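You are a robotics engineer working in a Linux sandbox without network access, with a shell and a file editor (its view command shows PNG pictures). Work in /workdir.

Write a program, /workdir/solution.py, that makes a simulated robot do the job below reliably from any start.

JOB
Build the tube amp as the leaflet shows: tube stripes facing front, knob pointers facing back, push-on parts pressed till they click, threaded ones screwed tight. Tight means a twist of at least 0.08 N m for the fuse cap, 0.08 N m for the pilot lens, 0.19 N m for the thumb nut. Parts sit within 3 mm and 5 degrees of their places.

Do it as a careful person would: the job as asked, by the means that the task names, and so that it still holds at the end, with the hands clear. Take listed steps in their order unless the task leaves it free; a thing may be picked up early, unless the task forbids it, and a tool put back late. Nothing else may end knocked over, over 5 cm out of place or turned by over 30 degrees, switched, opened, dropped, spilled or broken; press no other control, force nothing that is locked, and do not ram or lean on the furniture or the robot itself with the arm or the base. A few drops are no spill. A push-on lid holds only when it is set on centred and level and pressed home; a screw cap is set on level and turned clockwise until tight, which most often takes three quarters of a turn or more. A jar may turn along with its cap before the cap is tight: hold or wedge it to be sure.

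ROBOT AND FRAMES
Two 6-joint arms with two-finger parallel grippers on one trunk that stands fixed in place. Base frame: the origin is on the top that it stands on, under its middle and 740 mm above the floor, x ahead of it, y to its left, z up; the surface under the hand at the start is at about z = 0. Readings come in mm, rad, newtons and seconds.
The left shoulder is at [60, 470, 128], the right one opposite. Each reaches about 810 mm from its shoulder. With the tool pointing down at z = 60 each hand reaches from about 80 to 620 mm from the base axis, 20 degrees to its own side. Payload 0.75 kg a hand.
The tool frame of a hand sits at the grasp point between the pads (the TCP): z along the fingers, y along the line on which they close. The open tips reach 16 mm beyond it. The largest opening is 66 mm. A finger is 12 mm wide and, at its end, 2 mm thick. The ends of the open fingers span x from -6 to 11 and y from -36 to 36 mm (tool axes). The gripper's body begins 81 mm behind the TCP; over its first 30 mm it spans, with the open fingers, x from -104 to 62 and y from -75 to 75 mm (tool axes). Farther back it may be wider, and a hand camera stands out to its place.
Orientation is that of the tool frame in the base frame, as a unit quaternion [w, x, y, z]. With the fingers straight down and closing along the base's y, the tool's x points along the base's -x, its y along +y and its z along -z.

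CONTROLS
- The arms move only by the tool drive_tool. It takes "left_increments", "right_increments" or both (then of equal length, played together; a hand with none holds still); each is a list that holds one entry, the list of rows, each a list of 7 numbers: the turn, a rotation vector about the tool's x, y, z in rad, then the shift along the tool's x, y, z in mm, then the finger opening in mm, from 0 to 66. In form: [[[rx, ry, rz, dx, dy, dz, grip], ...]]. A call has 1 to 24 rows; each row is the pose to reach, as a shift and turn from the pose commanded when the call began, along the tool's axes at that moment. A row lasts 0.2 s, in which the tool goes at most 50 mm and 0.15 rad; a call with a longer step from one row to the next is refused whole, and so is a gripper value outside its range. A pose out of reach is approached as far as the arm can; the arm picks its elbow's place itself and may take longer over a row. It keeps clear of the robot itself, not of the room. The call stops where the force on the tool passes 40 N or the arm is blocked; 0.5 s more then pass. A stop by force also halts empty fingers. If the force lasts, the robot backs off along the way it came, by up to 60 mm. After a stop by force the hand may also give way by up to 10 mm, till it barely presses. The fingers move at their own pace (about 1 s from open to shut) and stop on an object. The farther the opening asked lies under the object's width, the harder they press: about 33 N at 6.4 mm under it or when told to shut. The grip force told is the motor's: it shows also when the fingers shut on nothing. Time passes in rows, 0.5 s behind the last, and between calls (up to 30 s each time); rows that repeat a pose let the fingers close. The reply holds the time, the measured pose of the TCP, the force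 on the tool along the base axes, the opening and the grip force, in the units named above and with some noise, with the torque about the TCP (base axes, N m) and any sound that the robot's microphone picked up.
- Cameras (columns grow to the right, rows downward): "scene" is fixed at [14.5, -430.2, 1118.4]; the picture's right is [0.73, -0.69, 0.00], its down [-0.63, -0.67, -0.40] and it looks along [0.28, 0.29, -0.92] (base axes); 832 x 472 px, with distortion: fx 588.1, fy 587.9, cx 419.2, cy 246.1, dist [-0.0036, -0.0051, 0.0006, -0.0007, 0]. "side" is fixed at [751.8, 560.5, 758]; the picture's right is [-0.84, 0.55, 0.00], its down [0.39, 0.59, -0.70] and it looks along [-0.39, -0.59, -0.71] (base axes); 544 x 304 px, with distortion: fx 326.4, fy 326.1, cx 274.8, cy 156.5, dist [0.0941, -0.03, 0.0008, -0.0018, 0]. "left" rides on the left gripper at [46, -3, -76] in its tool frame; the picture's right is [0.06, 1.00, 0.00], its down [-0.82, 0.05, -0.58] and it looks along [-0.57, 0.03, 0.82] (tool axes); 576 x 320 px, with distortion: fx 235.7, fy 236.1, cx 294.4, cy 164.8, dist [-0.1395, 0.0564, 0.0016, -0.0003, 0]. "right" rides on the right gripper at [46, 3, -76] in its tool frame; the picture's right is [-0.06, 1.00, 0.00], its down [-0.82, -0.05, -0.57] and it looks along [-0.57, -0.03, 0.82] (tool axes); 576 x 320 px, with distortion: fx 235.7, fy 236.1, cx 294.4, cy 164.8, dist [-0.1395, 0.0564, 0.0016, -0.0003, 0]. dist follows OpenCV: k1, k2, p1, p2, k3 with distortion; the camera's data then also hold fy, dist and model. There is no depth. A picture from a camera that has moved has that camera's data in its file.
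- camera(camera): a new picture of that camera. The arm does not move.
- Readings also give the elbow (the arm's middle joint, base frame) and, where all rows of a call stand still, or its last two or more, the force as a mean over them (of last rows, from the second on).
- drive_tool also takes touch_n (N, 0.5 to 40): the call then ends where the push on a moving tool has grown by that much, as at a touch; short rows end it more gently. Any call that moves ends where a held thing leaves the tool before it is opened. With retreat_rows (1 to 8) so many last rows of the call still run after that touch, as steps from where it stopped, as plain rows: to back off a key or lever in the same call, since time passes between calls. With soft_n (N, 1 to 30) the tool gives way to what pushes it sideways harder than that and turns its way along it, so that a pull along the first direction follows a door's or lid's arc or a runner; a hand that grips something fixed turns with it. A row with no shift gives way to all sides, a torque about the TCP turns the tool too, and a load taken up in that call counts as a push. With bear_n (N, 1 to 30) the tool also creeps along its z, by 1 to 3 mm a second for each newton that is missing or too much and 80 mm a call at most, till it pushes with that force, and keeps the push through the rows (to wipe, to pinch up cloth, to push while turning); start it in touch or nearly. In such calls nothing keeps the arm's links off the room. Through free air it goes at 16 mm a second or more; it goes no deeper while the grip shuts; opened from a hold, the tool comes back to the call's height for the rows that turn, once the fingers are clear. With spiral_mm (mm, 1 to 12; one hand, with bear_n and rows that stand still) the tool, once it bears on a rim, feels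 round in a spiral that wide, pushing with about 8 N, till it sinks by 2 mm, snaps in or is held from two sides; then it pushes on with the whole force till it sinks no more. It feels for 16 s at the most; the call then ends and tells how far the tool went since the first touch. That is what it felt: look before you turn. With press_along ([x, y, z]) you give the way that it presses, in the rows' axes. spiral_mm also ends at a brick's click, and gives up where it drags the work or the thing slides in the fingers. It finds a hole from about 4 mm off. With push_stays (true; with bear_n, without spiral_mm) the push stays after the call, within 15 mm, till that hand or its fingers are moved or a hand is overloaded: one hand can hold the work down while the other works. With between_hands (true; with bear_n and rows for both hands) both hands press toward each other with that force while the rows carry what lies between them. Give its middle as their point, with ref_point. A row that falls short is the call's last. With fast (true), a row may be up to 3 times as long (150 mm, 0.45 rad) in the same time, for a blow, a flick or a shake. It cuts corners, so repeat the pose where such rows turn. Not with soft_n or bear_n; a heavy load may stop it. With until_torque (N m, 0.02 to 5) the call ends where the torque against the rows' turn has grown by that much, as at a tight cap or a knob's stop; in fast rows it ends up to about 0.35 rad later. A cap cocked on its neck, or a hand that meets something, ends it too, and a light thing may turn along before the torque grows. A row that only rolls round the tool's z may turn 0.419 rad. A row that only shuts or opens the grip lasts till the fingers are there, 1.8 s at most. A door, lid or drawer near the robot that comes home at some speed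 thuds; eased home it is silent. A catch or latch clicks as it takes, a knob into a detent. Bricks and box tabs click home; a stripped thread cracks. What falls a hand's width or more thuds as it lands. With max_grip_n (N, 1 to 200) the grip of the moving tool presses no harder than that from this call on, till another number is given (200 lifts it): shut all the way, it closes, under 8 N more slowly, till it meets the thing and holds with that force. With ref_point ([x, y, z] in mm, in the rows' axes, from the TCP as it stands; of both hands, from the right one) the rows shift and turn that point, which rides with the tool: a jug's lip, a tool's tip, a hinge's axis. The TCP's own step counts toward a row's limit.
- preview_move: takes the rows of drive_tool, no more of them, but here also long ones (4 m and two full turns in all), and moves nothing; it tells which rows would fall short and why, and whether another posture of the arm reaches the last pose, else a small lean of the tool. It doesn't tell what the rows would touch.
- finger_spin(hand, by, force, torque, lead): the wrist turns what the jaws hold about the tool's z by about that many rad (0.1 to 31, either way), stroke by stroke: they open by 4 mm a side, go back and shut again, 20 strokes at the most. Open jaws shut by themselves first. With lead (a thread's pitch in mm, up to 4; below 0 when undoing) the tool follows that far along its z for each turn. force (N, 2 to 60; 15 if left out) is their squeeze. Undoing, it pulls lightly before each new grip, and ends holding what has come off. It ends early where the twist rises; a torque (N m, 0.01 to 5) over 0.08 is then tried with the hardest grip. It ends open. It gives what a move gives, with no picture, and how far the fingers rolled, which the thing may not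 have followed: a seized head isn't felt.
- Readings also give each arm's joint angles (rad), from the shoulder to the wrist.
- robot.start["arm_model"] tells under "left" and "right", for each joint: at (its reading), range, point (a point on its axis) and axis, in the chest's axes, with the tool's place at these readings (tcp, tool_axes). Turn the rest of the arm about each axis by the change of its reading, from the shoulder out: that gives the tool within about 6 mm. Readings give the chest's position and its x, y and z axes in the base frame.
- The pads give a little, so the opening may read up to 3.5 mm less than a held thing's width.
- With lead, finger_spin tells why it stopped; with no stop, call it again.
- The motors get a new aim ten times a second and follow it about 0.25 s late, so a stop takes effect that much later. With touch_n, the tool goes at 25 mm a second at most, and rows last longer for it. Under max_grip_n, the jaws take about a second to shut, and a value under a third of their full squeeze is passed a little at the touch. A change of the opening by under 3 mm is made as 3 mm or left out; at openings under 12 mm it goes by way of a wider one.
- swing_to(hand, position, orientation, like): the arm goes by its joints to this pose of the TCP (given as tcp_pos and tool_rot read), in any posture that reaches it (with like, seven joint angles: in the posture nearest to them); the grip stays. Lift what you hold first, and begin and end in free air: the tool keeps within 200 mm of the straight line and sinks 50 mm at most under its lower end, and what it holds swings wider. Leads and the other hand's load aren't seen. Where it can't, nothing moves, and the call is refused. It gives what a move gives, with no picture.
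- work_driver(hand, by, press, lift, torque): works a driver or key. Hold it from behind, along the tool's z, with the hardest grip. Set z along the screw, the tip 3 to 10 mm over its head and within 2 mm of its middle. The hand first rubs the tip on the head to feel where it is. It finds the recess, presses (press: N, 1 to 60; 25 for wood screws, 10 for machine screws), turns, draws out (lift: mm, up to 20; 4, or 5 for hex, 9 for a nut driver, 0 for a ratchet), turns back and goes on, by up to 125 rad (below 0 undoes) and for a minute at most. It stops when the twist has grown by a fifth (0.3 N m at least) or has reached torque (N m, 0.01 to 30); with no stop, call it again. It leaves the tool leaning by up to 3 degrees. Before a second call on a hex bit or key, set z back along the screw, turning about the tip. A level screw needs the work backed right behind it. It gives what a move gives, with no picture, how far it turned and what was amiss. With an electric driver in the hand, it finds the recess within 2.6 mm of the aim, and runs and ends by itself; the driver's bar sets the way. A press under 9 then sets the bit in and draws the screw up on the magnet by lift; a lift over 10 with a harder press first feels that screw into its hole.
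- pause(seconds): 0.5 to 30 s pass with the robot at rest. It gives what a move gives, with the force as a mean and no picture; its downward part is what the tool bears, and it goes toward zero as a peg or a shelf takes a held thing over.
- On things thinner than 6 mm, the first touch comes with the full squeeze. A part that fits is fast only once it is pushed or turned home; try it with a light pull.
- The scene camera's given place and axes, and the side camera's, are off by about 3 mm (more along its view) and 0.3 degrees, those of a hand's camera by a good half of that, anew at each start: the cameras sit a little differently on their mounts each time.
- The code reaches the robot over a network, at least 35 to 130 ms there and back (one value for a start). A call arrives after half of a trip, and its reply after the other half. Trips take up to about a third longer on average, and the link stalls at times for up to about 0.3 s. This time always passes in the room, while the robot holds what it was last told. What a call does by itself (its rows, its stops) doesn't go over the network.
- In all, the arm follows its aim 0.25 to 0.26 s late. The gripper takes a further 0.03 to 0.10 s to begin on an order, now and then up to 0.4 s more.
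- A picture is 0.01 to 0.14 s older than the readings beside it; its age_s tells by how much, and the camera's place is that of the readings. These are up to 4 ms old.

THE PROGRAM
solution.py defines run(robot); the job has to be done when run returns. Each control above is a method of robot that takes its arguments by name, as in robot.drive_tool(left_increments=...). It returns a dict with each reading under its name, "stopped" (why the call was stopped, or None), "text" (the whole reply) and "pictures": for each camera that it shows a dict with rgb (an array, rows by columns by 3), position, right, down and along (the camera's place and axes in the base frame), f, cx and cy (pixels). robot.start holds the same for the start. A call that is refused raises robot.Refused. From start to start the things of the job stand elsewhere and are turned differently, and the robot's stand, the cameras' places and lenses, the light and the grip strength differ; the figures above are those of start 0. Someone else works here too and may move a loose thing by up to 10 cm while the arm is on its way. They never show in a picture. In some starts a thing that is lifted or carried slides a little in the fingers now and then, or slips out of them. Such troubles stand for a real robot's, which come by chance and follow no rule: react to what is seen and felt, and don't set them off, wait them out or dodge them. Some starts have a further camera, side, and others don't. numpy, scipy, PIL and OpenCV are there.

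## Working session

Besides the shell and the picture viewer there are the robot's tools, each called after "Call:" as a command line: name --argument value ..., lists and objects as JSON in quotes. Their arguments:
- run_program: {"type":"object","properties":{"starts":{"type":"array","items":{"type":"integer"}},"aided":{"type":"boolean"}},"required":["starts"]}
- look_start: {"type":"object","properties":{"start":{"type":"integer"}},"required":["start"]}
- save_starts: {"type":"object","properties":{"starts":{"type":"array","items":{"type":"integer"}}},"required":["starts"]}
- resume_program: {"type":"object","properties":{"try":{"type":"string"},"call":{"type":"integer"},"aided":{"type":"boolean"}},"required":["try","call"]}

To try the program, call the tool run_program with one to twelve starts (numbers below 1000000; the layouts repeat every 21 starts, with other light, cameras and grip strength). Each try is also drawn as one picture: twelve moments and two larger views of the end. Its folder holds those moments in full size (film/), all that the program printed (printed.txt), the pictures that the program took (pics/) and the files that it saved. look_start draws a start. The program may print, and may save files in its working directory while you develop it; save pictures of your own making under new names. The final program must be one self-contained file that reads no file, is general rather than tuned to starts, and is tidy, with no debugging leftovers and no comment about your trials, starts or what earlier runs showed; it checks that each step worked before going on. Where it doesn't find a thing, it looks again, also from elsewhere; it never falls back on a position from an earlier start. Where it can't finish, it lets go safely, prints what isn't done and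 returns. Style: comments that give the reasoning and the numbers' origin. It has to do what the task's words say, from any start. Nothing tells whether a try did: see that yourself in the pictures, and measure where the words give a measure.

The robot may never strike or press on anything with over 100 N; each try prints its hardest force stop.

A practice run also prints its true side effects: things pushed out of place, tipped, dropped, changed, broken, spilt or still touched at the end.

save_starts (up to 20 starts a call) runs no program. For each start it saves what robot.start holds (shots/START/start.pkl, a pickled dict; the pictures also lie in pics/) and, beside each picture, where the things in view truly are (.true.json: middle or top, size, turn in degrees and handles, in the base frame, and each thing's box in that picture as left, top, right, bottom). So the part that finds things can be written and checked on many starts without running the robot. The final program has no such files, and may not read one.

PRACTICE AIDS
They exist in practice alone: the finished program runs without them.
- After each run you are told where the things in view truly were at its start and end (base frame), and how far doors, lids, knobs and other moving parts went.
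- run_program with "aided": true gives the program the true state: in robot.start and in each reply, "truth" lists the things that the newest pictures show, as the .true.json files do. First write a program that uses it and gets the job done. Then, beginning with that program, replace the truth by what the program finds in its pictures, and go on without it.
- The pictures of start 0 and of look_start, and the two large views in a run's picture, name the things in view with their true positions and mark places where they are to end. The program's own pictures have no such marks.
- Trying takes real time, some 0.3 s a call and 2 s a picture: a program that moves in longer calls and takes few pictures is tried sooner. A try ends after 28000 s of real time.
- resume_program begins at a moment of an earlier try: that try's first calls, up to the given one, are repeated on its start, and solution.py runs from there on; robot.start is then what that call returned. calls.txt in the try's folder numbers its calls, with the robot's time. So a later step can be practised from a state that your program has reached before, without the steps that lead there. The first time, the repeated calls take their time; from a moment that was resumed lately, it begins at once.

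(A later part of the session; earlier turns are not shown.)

View /workdir/v/a.png

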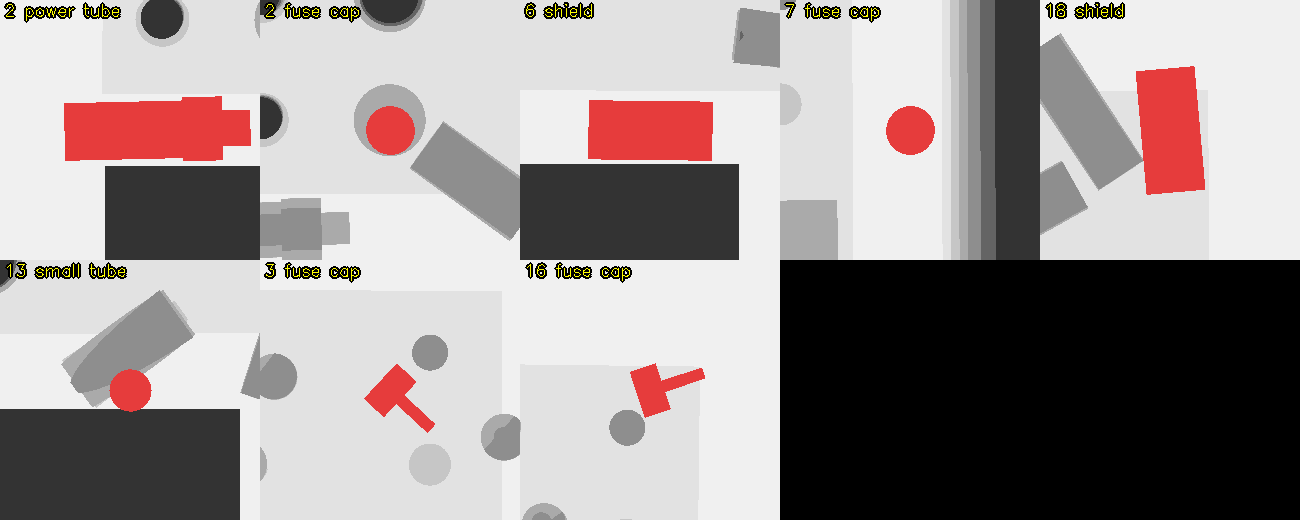

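```bash
cd /workdir && ls && wc -l src/*.py
```

```text
ba.py
ba2.pkl
ba2.py
body.py
build.py
cal.pkl
cal2.pkl
cam0.py
chassis_p.pkl
core.py
dv.py
ed.py
em.py
fake.py
go.sh
kin0.py
lib0.py
lv.py
old
pics
poses.pkl
pr.sh
runs
sheet.py
shots
show.py
sm.sh
solution.py
src
start0
sv.py
t1.py
t10.py
t11.py
t12.py
t13.py
t14.py
t15.py
t16.py
t17.py
t18.py
t19.py
t2.py
t20.py
t21.py
t22.py
t23.py
t24.py
t25.py
t26.py
t27.py
t28.py
t29.py
t3.py
t30.py
t31.py
t32.py
t33.py
t34.py
t35.py
t36.py
t37.py
t38.py
t39.py
t4.py
t40.py
t5.py
t6.py
t7.py
t8.py
t9.py
tb.py
tr.sh
tt.py
v
x
   174 src/a_geometry.py
    89 src/b_body.py
   250 src/c_view.py
   190 src/d_shapes.py
   161 src/e_arm.py
   297 src/e_things.py
   375 src/f_cell.py
   135 src/g_plan.py
   148 src/h_hands.py
   161 src/i_job.py
  1980 total
```

```bash
cd /workdir && cat src/a_geometry.py src/b_body.py src/c_view.py
```

```text
"""Builds the tube amp of the leaflet with two arms.

Units are mm, rad, N and s. A pose is a 4 x 4 matrix; "world" is the base frame as the cameras see it.
"""
import itertools
from dataclasses import dataclass, field

import cv2
import numpy as np
from scipy.linalg import block_diag
from scipy.spatial.transform import Rotation

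# ------------------------------------------------------------------------------------------------
# Geometry
# ------------------------------------------------------------------------------------------------

X, Y, Z = np.eye(3)
rad = np.radians
norm = np.linalg.norm
inv = np.linalg.inv


class Trouble(Exception):
    """A step did not work; its caller may try it again in another way."""


class Wedged(Trouble):
    """A part lies so close to other things that it can't be taken."""


def unit(v):
    return v / np.maximum(norm(v, axis=-1, keepdims=True), 1e-12)


def angle_between(a, b):
    return np.arccos(np.clip((unit(a) * unit(b)).sum(-1), -1, 1))


def wrap(angle):
    return (angle + np.pi) % (2 * np.pi) - np.pi


def pose(position=(0, 0, 0), rotation=np.eye(3)):
    """One pose, or a stack of them."""
    position = np.asarray(position, float)
    out = np.zeros(np.broadcast_shapes(position.shape[:-1], rotation.shape[:-2]) + (4, 4))
    out[..., :3, :3], out[..., :3, 3], out[..., 3, 3] = rotation, position, 1
    return out


def shift(x=0.0, y=0.0, z=0.0):
    return pose(np.stack(np.broadcast_arrays(x, y, z), -1))


def rotation(vector):
    vector = np.asarray(vector, float)
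    return Rotation.from_rotvec(vector.reshape(-1, 3)).as_matrix().reshape(vector.shape[:-1] + (3, 3))


def rotation_vector(matrix):
    return Rotation.from_matrix(matrix.reshape(-1, 3, 3)).as_rotvec().reshape(matrix.shape[:-2] + (3,))


def turn(axis, angle):
    return pose(rotation=rotation(np.multiply.outer(angle, axis)))


def apply(frame, points):
    return np.asarray(points, float) @ np.swapaxes(frame[..., :3, :3], -1, -2) + frame[..., None, :3, 3]


def place_of(frame):
    return frame[..., :3, 3]


def axis_of(frame):
    return frame[..., :3, 2]


def yaw_of(frame):
    return np.arctan2(frame[..., 1, 0], frame[..., 0, 0])


def nudged(frame, twist):
    """The frame turned about its own origin and shifted, by (turn, shift) along the outer axes."""
    twist = np.asarray(twist, float)
    return pose(place_of(frame) + twist[..., 3:], rotation(twist[..., :3]) @ frame[..., :3, :3])


def twist_between(start, end):
    """The (turn, shift) for which nudged(start, ...) is end."""
    turned = rotation_vector(end[..., :3, :3] @ np.swapaxes(start[..., :3, :3], -1, -2))
    return np.concatenate([turned, place_of(end) - place_of(start)], -1)


def aligned(frame, direction):
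    """The frame with its z turned onto the direction by the shortest way."""
    about = np.cross(axis_of(frame), direction)
    return nudged(frame, np.r_[unit(about) * angle_between(axis_of(frame), direction), 0, 0, 0])


def skew(v):
    return np.array([[0, -v[2], v[1]], [v[2], 0, -v[0]], [-v[1], v[0], 0]])


def carried(offset):
    """Maps a twist at one point of a rigid body to the twist at a point that far from it."""
    out = np.eye(6)
    out[3:, :3] = -skew(offset)
    return out


def spread(degrees, mm):
    """A twist's covariance from the standard deviations of its turn and shift."""
    return np.diag(np.r_[rad(np.broadcast_to(degrees, 3)), np.broadcast_to(mm, 3)] ** 2)


@dataclass(eq=False)
class Solid:
    """A box, or a cylinder along its z, centred on its frame."""
    frame: np.ndarray
    half: np.ndarray
    round: bool = False

    def moved(self, frame):
        return Solid(frame @ self.frame, self.half, self.round)

    def local(self, points):
        return (points - place_of(self.frame)) @ self.frame[:3, :3]

    def distance(self, points):
        """Signed distance of the points from the surface."""
        p = np.abs(self.local(points))
        if self.round:
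            over = np.stack([np.hypot(p[..., 0], p[..., 1]), p[..., 2]], -1) - self.half[1:]
        else:
            over = p - self.half
        return norm(np.maximum(over, 0), axis=-1) + np.minimum(over.max(-1), 0)

    def hides(self, points, eye, grow=0.0):
        """Whether the line of sight from the eye passes through the solid before it reaches each point."""
        start, half = self.local(eye), self.half + grow
        ray = self.local(points) - start + 1e-9
        ends = np.stack([(-half - start) / ray, (half - start) / ray])
        enter, leave = ends.min(0).max(-1), ends.max(0).min(-1)
        if self.round:
            a, b = (ray[..., :2] ** 2).sum(-1), ray[..., :2] @ start[:2]
            root = np.sqrt(np.maximum(b * b - a * (start[:2] @ start[:2] - half[0] ** 2), 0))
            enter, leave = np.maximum(enter, (-b - root) / a), np.minimum(leave, (-b + root) / a)
        return (enter < leave) & (leave > 0) & ((1 - enter) * norm(ray, axis=-1) > 1.5 + 3 * max(grow, 0))


def box(xs, ys, zs):
    spans = np.array([xs, ys, zs], float)
    return Solid(pose(spans.mean(1)), np.abs(spans[:, 1] - spans[:, 0]) / 2)


def cylinder(x, y, zs, radius):
    return Solid(shift(x, y, np.mean(zs)), np.array([radius, radius, abs(zs[1] - zs[0]) / 2]), True)


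def clearance(solids, centres, radii):
    """The least gap between the solids and each set of spheres (centres: ... x n x 3)."""
    radii = np.broadcast_to(radii, centres.shape[-2])
    sets = centres.reshape(-1, len(radii), 3)
    gaps = np.full(len(sets), 25.0)  # larger gaps all count the same
    low, high = (sets - radii[:, None]).min(1), (sets + radii[:, None]).max(1)
    for solid in solids:
        reach = np.abs(solid.frame[:3, :3]) @ solid.half
        near = np.maximum(low - place_of(solid.frame) - reach, place_of(solid.frame) - reach - high).max(1) < np.maximum(gaps, 0)
        if near.any():
            gaps[near] = np.minimum(gaps[near], (solid.distance(sets[near]) - radii).min(1))
    return gaps.reshape(centres.shape[:-2])


# ------------------------------------------------------------------------------------------------
# The arms' and hands' shape
# ------------------------------------------------------------------------------------------------

# Link lengths as in robot.start["arm_model"], taken at zero angles: the upper arm has a crank.
UPPER_ARM, CRANK, FOREARM, WRIST_TO_TCP = np.hypot(59.55, 300), np.arctan2(59.55, 300), 300.0, 199.8
JOINT_AXES = (Z, Y, Y, Z, Y, Z)
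JOINT_LINKS = ((0, 0, 0), (0, 0, 0), (59.55, 0, 300), (0, 0, 200), (0, 0, 100), (0, 0, WRIST_TO_TCP))
# Inside the true ranges by about 0.12 rad, and away from the stretched elbow and the straight wrist.
JOINT_LOW = np.array([-2.0, -1.2, 0.45, -2.9, 0.22, -2.92])
JOINT_HIGH = np.array([2.0, 1.10, 2.9, 2.9, 2.08, 2.92])
HAND_DOWN = turn(Y, np.pi)
FULL_OPENING = 66.0
TIP, PAD = 16.0, 2.5  # the finger tips reach this far beyond the TCP, and their middle lies at this x

# A finger's sections from tip to root, measured in pictures of one hand taken by the other:
# z, x from, x to, and the inner and outer face counted from the tip's inner face.
FINGER = np.array([[16, -4, 8, 0, 2], [0, -8, 13, 1, 8], [-14, -12, 17, 2.5, 14], [-34, -20, 22, 4, 22],
                   [-55, -29, 32, 6, 27], [-78, -24, 26, 6, 27]], float)


def joint_frames(shoulder, joints):
    """The frame after each joint; the last one is the tool's."""
    frames, frame = [], pose(shoulder)
    for i, (axis, link) in enumerate(zip(JOINT_AXES, JOINT_LINKS)):
        frame = frame @ pose(link) @ turn(axis, joints[..., i])
        frames.append(frame)
    return frames


def jacobian(shoulder, joints):
    """The tool's twist for a small turn of each joint."""
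    frames = joint_frames(shoulder, joints)
    axes = np.array([frame[:3, :3] @ axis for frame, axis in zip(frames, JOINT_AXES)])
    levers = place_of(frames[-1]) - np.array([place_of(frame) for frame in frames])
    return np.hstack([axes, np.cross(axes, levers)]).T


def solve_joints(shoulder, tool):
    """Joint angles for the tool's poses with the elbow up and the wrist bent down; nan where out of reach."""
    x, y, z = np.moveaxis(place_of(tool) - WRIST_TO_TCP * axis_of(tool) - shoulder, -1, 0)
    out, far = np.hypot(x, y), np.sqrt(x * x + y * y + z * z)
    with np.errstate(invalid="ignore"):
        lift = np.arctan2(out, z) - CRANK - np.arccos((UPPER_ARM ** 2 + far ** 2 - FOREARM ** 2) / (2 * UPPER_ARM * far))
        elbow = np.pi + CRANK - np.arccos((UPPER_ARM ** 2 + FOREARM ** 2 - far ** 2) / (2 * UPPER_ARM * FOREARM))
    waist = np.arctan2(y, x)
    m = turn(Y, -np.nan_to_num(lift + elbow)) @ turn(Z, -waist) @ tool
    return np.stack([waist, lift, elbow, np.arctan2(m[..., 1, 2], m[..., 0, 2]),
                     np.arccos(np.clip(m[..., 2, 2], -1, 1)), np.arctan2(m[..., 2, 1], -m[..., 2, 0])], -1)


def joint_slack(joints):
    """How far the tightest joint is inside its working range; below zero if it is outside."""
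    return np.nan_to_num(np.minimum(joints - JOINT_LOW, JOINT_HIGH - joints).min(-1), nan=-1.0)


def finger_spheres():
    """One finger, filled with spheres: rows of x, y from the inner face, z and radius."""
    rows = []
    for z in (15, 12, 8, 3, -3, -11, -21, -33, -47, -64):
        x0, x1, inner, outer = (np.interp(z, FINGER[::-1, 0], FINGER[::-1, i]) for i in range(1, 5))
        radius = (outer - inner) / 2
        count = int(np.clip(np.ceil((x1 - x0) / (2 * radius)), 3, 4))
        rows += [(x, inner + radius, z, radius) for x in np.linspace(x0 + radius, x1 - radius, count)]
    return np.array(rows)


FINGER_SPHERES = finger_spheres()
# Rail, hand camera, camera bracket opposite it and wrist, within the task's bounds of the gripper's body.
BODY_SPHERES = np.array([(x, y, -95, 19) for x in (-22, 11) for y in np.linspace(-60, 60, 7)]
                        + [(32, 0, -86, 12), (49, 0, -85, 15), (-50, 0, -116, 18), (-66, 0, -116, 20)]
                        + [(x, y, z, 17) for x, z in ((-88, -102), (-80, -124)) for y in (-9, 9)]
                        + [(0, 0, z, 37) for z in (-125, -150, -175, -200)], float)


def hand_spheres(opening):
    """The hand as spheres in tool axes: rows of x, y, z and radius."""
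    finger = FINGER_SPHERES + [0, opening / 2, 0, 0]
    return np.vstack([finger, finger * [1, -1, 1, 1], BODY_SPHERES])


def arm_spheres(shoulder, joints):
    """Centres and radii of spheres that cover the forearm and the upper arm."""
    frames = joint_frames(shoulder, joints)
    root, elbow, wrist = (place_of(frames[i])[..., None, :] for i in (1, 2, 4))
    along = np.linspace(0, 1, 8)[:, None]
    return np.concatenate([root + along * (elbow - root), elbow + along * (wrist - elbow)], -2), np.full(16, 42.0)


# ------------------------------------------------------------------------------------------------
# Pictures, and fitting the edges of a model to them
# ------------------------------------------------------------------------------------------------

PAINTS = ("red", "blue", "green", "orange", "brass", "grey", "dark", "glint")


def paint_maps(rgb):
    """Which of the paints each pixel may be, a bit for each. Ratios of colours don't change with the light: the grey table has
    about 0.1 for log red/green and -0.13 for log blue/green in every camera, the boards' wood 0.33 and -0.43."""
    red, green, blue = np.moveaxis(cv2.GaussianBlur(np.log(rgb + 12), (0, 0), 0.8), -1, 0)
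    warm, cold = red - green, blue - green
    grey, dark = (warm < 0.45) & (np.abs(cold + 0.1) < 0.21), (warm < 0.6) & (cold < 0.1) & (green < np.log(65))
    glint = cv2.dilate(np.abs(cv2.Laplacian(blue, -1)), np.ones((3, 3))) > 0.1
    return np.packbits([warm > 0.7, cold > 0.2, (warm < -0.15) & (cold < -0.2), (warm > 0.48) & (cold < -0.3),
                        (np.abs(warm - 0.27) < 0.37) & (cold < -0.6), grey, dark, glint], 0, bitorder="little")[0]


def ring(x, y, z, radius, polarity=0, count=28):
    """Edge points of a level circle. An edge point is a row of position, tangent and polarity:
    +1 where the picture gets lighter outward, -1 where darker, 0 where that depends on the light."""
    a = np.linspace(0, 2 * np.pi, count, endpoint=False)
    c, s, zero = np.cos(a), np.sin(a), np.zeros(count)
    return np.c_[x + radius * c, y + radius * s, z + zero, -s, c, zero, polarity + zero]


def line(start, end, polarity=0, count=25):
    """Edge points of a straight line; "outward" is to its right, seen from above."""
    tangent = unit(np.subtract(end, start, dtype=float))
    return np.c_[np.linspace(start, end, count), np.tile(tangent, (count, 1)), np.full(count, polarity)]


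def moved_edges(frame, edges):
    return np.c_[apply(frame, edges[:, :3]), edges[:, 3:6] @ frame[:3, :3].T, edges[:, 6]]


def camera_pose(picture):
    axes = np.array([picture["right"], picture["down"], picture["along"]], float).T
    return pose(picture["position"], rotation(rotation_vector(axes)))


class View:
    """A picture with its lens and the camera's pose in the world."""

    def __init__(self, picture, camera):
        self.camera, self.frame = camera, camera_pose(picture)
        self.joints, self.tracked = None, False  # for a hand's camera: its arm's posture, and whether it made out the chassis
        rgb = np.asarray(picture["rgb"], np.float32)
        self.height, self.width = rgb.shape[:2]
        self.focal = np.array([picture["f"], picture.get("fy", picture["f"])], float)
        self.centre = np.array([picture["cx"], picture["cy"]], float)
        self.dist = np.array(picture.get("dist", np.zeros(5)), float)
        self.blocked = np.zeros(rgb.shape[:2], bool)
        # In logarithms an edge is as strong in the shade as in the light; the 25 keeps the grain of black down.
        self.log, self.paints = cv2.GaussianBlur(np.log(rgb + 25), (0, 0), 0.7), paint_maps(rgb)
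        self.doubt = spread(0.3, 3)  # of the camera's pose
        self.known_slopes = {}

    @property
    def eye(self):
        return place_of(self.frame)

    def pixels(self, local):
        """Pixels of points given in the camera's axes; far outside the picture if they can't be seen."""
        depth = np.maximum(local[..., 2], 1e-3)
        x, y = local[..., 0] / depth, local[..., 1] / depth
        k1, k2, p1, p2, k3 = self.dist
        r2 = np.minimum(x * x + y * y, 4.0)  # the lens polynomial holds only within the picture
        gain = 1 + r2 * (k1 + r2 * (k2 + r2 * k3))
        bent = np.stack([x * gain + 2 * p1 * x * y + p2 * (r2 + 2 * x * x),
                         y * gain + 2 * p2 * x * y + p1 * (r2 + 2 * y * y)], -1)
        return np.clip(bent * self.focal + self.centre, -5000, 5000)

    def project(self, points, frame=None):
        frame = self.frame if frame is None else frame
        return self.pixels((points - frame[..., None, :3, 3]) @ frame[..., :3, :3])

    def lookup(self, image, uv):
        """The image's values at the nearest pixels."""
        return image[np.clip(np.rint(uv[..., 1]), 0, self.height - 1).astype(int),
                     np.clip(np.rint(uv[..., 0]), 0, self.width - 1).astype(int)]

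    def shows(self, uv):
        """Whether these pixels are in the picture and not covered by the hand's own fingers."""
        inside = (uv > 2).all(-1) & (uv[..., 0] < self.width - 3) & (uv[..., 1] < self.height - 3)
        return inside & ~self.lookup(self.blocked, uv)

    def sees(self, points, solids=(), grow=0.0):
        seen = self.shows(self.project(points))
        for solid in solids:
            seen[seen] = ~solid.hides(points[seen], self.eye, grow)
        return seen

    def block_fingers(self, tool_in_camera, opening):
        """Masks the fingers, with three pixels to spare for the camera's mounting error."""
        mask = np.zeros(self.blocked.shape, np.uint8)
        for side in (-1, 1):
            rings = np.array([[(x, side * (opening / 2 + y), z) for x in (x0, x1) for y in (inner, outer)]
                              for z, x0, x1, inner, outer in FINGER])
            steps = np.linspace(rings[:-1], rings[1:], 5, axis=1).reshape(-1, 4, 3)
            for corners in np.concatenate([steps[:-1], steps[1:]], 1):
                local = apply(tool_in_camera, corners)
                if local[:, 2].min() > 5:
                    cv2.fillConvexPoly(mask, cv2.convexHull(np.rint(self.pixels(local)).astype(np.int32)), 1)
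        self.blocked = cv2.dilate(mask, np.ones((7, 7), np.uint8)) > 0

    def normals(self, edges, frame=None):
        """Pixels of the edge points and the picture's directions across the edges."""
        uv = self.project(edges[..., :3], frame)
        along = unit(self.project(edges[..., :3] + 0.2 * edges[..., 3:6], frame) - uv)
        return uv, np.stack([-along[..., 1], along[..., 0]], -1)

    def slopes(self, blur):
        """The direction of the strongest change of colour at each pixel, at full length only for clear edges."""
        if blur not in self.known_slopes:
            smooth = cv2.GaussianBlur(self.log, (0, 0), blur)
            both = np.stack([cv2.Sobel(smooth, -1, 1, 0), cv2.Sobel(smooth, -1, 0, 1)], -1) / 8
            channel = (both ** 2).sum(-1).argmax(-1)
            best = np.take_along_axis(both, channel[..., None, None], 2)[:, :, 0]
            best /= norm(best, axis=-1, keepdims=True) + 0.02
            best[self.blocked] = best[[0, -1]] = best[:, [0, -1]] = 0
            self.known_slopes[blur] = best.astype(np.float16)  # dozens of views are kept at a time
        return self.known_slopes[blur]

    def agreement(self, slopes, uv, across, polarity):
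        """About 1 for an edge point on a picture's edge of its direction, about 0 anywhere else."""
        slope = self.lookup(slopes, uv).astype(float)
        crossing = (slope * across).sum(-1)
        return np.where(polarity == 0, 2.75 * np.abs(crossing) - 1.75 * norm(slope, axis=-1), crossing * polarity)

    def find_edges(self, edges, reach):
        """Seeks each edge point across its edge, preferring near ones. Gives which were found, where, and the normals."""
        uv, across = self.normals(edges)
        steps = np.arange(-reach - 1, reach + 1.01, 0.5)
        grid = (uv[:, None] + steps[:, None] * across[:, None]).astype(np.float32)
        profile = cv2.remap(self.log, grid[..., 0], grid[..., 1], cv2.INTER_CUBIC, borderMode=cv2.BORDER_REPLICATE)
        change = profile[:, 2:] - profile[:, :-2]
        strength = norm(change, axis=2) * (change.sum(2) * edges[:, 6:7] >= 0)
        before, here, after, steps = strength[:, :-2], strength[:, 1:-1], strength[:, 2:], steps[2:-2]
        score = np.where((here > before) & (here >= after), np.minimum(here, 0.25), 0) * np.exp(-0.85 * (steps / reach) ** 2)
        best = np.arange(len(edges)), score.argmax(1)
        fraction = 0.25 * (before[best] - after[best]) / np.minimum(before[best] - 2 * here[best] + after[best], -1e-6)
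        found = score[best] > 0.035
        return found, (uv + (steps[best[1]] + fraction)[:, None] * across)[found], across[found]

    def find_dots(self, points, reach):
        """Seeks small dark dots. Gives which were found, and where."""
        grey = cv2.transform(self.log, np.full((1, 3), 1 / 3))
        darkness = cv2.GaussianBlur(grey, (0, 0), 2.2) - cv2.GaussianBlur(grey, (0, 0), 0.6)
        steps = np.arange(-reach, reach + 0.01, 0.25)
        offsets = np.stack(np.meshgrid(steps, steps), -1).reshape(-1, 2)
        grid = (self.project(points)[:, None] + offsets).astype(np.float32)
        values = cv2.remap(darkness, grid[..., 0], grid[..., 1], cv2.INTER_CUBIC)
        best = values.argmax(1)
        found = (np.abs(offsets[best]).max(1) < reach) & (values.max(1) > 0.025)
        return found, grid[np.arange(len(points)), best][found]


def likeness(view, shape, frames, blur):
    """For each of a stack of poses: how well the shape's edges and paints agree with the picture, from 0
    to about 1, and what share of it is in the picture."""
    frames, edges, spots = shape.sketches(frames, view.eye)
    cameras = inv(frames) @ view.frame
    uv, across = view.normals(edges, cameras)
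    shown = view.shows(uv)
    score = (view.agreement(view.slopes(blur), uv, across, edges[..., 6]) * shown).sum(-1) / (shown.sum(-1) + 1)
    if spots is not None:
        uv, paint = view.project(spots[..., :3], cameras), spots[..., 3].astype(int)
        counted = view.shows(uv) & (paint >= 0)
        right = (view.lookup(view.paints, uv) >> paint) % 2 == 1
        score = (0.15 + 0.85 * score) * (0.25 + 0.75 * ((right & counted).sum(-1) + 0.7) / (counted.sum(-1) + 1))
    return score, shown.mean(-1)


def robust_step(residuals, size, prior_offset, prior_weight, scale, noise=1.0):
    """One Gauss-Newton step for `size` unknowns with a prior, in which far-off residuals count little.
    residuals(step) gives pixels for a stack of steps. Returns the step and the information in the residuals."""
    table = residuals(np.vstack([np.zeros(size), 1e-4 * np.eye(size)]))
    slope = (table[0] - table[1:]).T / 1e-4
    weight = 1 / (1 + (table[0] / scale) ** 2) / noise ** 2
    information = slope.T @ (slope * weight[:, None])
    return np.linalg.solve(information + prior_weight,
                           slope.T @ (weight * table[0]) - prior_weight @ prior_offset), information


@dataclass
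class Fit:
    frame: np.ndarray
    information: np.ndarray  # what the picture alone tells on the frame's twist
    hits: int  # marks that lie on the picture's own
    share: float

    def alone(self, prior, covariance):
        """Takes the prior out of the fit again. Gives the twist that the picture alone speaks for, and its covariance."""
        noise = inv(self.information + 1e-3 * inv(covariance))
        return noise @ (self.information + inv(covariance)) @ twist_between(prior, self.frame), noise


def fit(view, shape, prior, covariance, solids=()):
    """Moves a shape from its prior pose till its edges and dots meet the picture's. None if too little of it is in view."""
    def visible(frame):
        edges, dots = shape.marks(apply(inv(frame), [view.eye])[0])
        places = apply(frame, dots)
        near = norm(places - view.eye, axis=1) < 1.25 * view.focal[0]  # farther dots are under 2 px
        return edges[view.sees(apply(frame, edges[:, :3]), solids)], dots[near & view.sees(places, solids)]

    def cameras(frame, twists):
        return inv(nudged(frame, twists)) @ view.frame

    weight, (edges, dots) = inv(covariance), visible(prior)
    if len(edges) < 20:
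        return None

    # The less is known, the more poses are drawn from the prior; each is also slid across the picture.
    some = edges[::1 + len(edges) // 200]
    draws = np.random.default_rng(0).multivariate_normal(np.zeros(6), covariance, 300)
    blur = np.median(np.std(view.project(some[:, :3], cameras(prior, draws[:30])), axis=0).max(-1))
    draws = np.vstack([np.zeros(6), draws[:int(np.clip(blur ** 2, 0, 300))]])
    reach = int(np.clip(2 * blur, 4, 12)) // 2 * 2
    slides, starts = np.mgrid[-reach:reach + 1:2, -reach:reach + 1:2].reshape(2, -1).T, []
    for draw, uv, across in zip(draws, *view.normals(some, cameras(prior, draws))):
        score = view.agreement(view.slopes(1.3), uv + slides[:, None], across, some[:, 6]).mean(-1)
        starts.append((score.max(), nudged(prior, draw), uv + slides[score.argmax()]))

    fits = []
    for _, frame, wanted in sorted(starts, key=lambda start: -start[0])[:4]:
        step, _ = robust_step(lambda d: (wanted - view.project(some[:, :3], cameras(frame, d))).reshape(len(d), -1),
                              6, twist_between(prior, frame), weight, 1e3)
        frame = nudged(frame, step)
        for reach in (4, 3, 2, 2):
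            edges, dots = visible(frame)
            if len(edges) < 20:
                break
            on_edge, edge_uv, across = view.find_edges(moved_edges(frame, edges), reach)
            on_dot, dot_uv = view.find_dots(apply(frame, dots), min(reach, 3)) if len(dots) else ([], np.zeros((0, 2)))

            def residuals(d):
                frames = cameras(frame, d)
                return np.hstack([((edge_uv - view.project(edges[on_edge, :3], frames)) * across).sum(-1),
                                  1.5 * (dot_uv - view.project(dots[on_dot], frames)).reshape(len(d), -1)])
            for _ in range(3):
                step, information = robust_step(residuals, 6, twist_between(prior, frame), weight, 0.3 * reach)
                frame = nudged(frame, step)
        else:
            hits = int((np.abs(residuals(np.zeros((1, 6)))) < 0.8).sum())
            fits.append(Fit(frame, information, hits, hits / (len(edges) + 2 * len(dots))))
    return max(fits, key=lambda found: found.hits, default=None)
```

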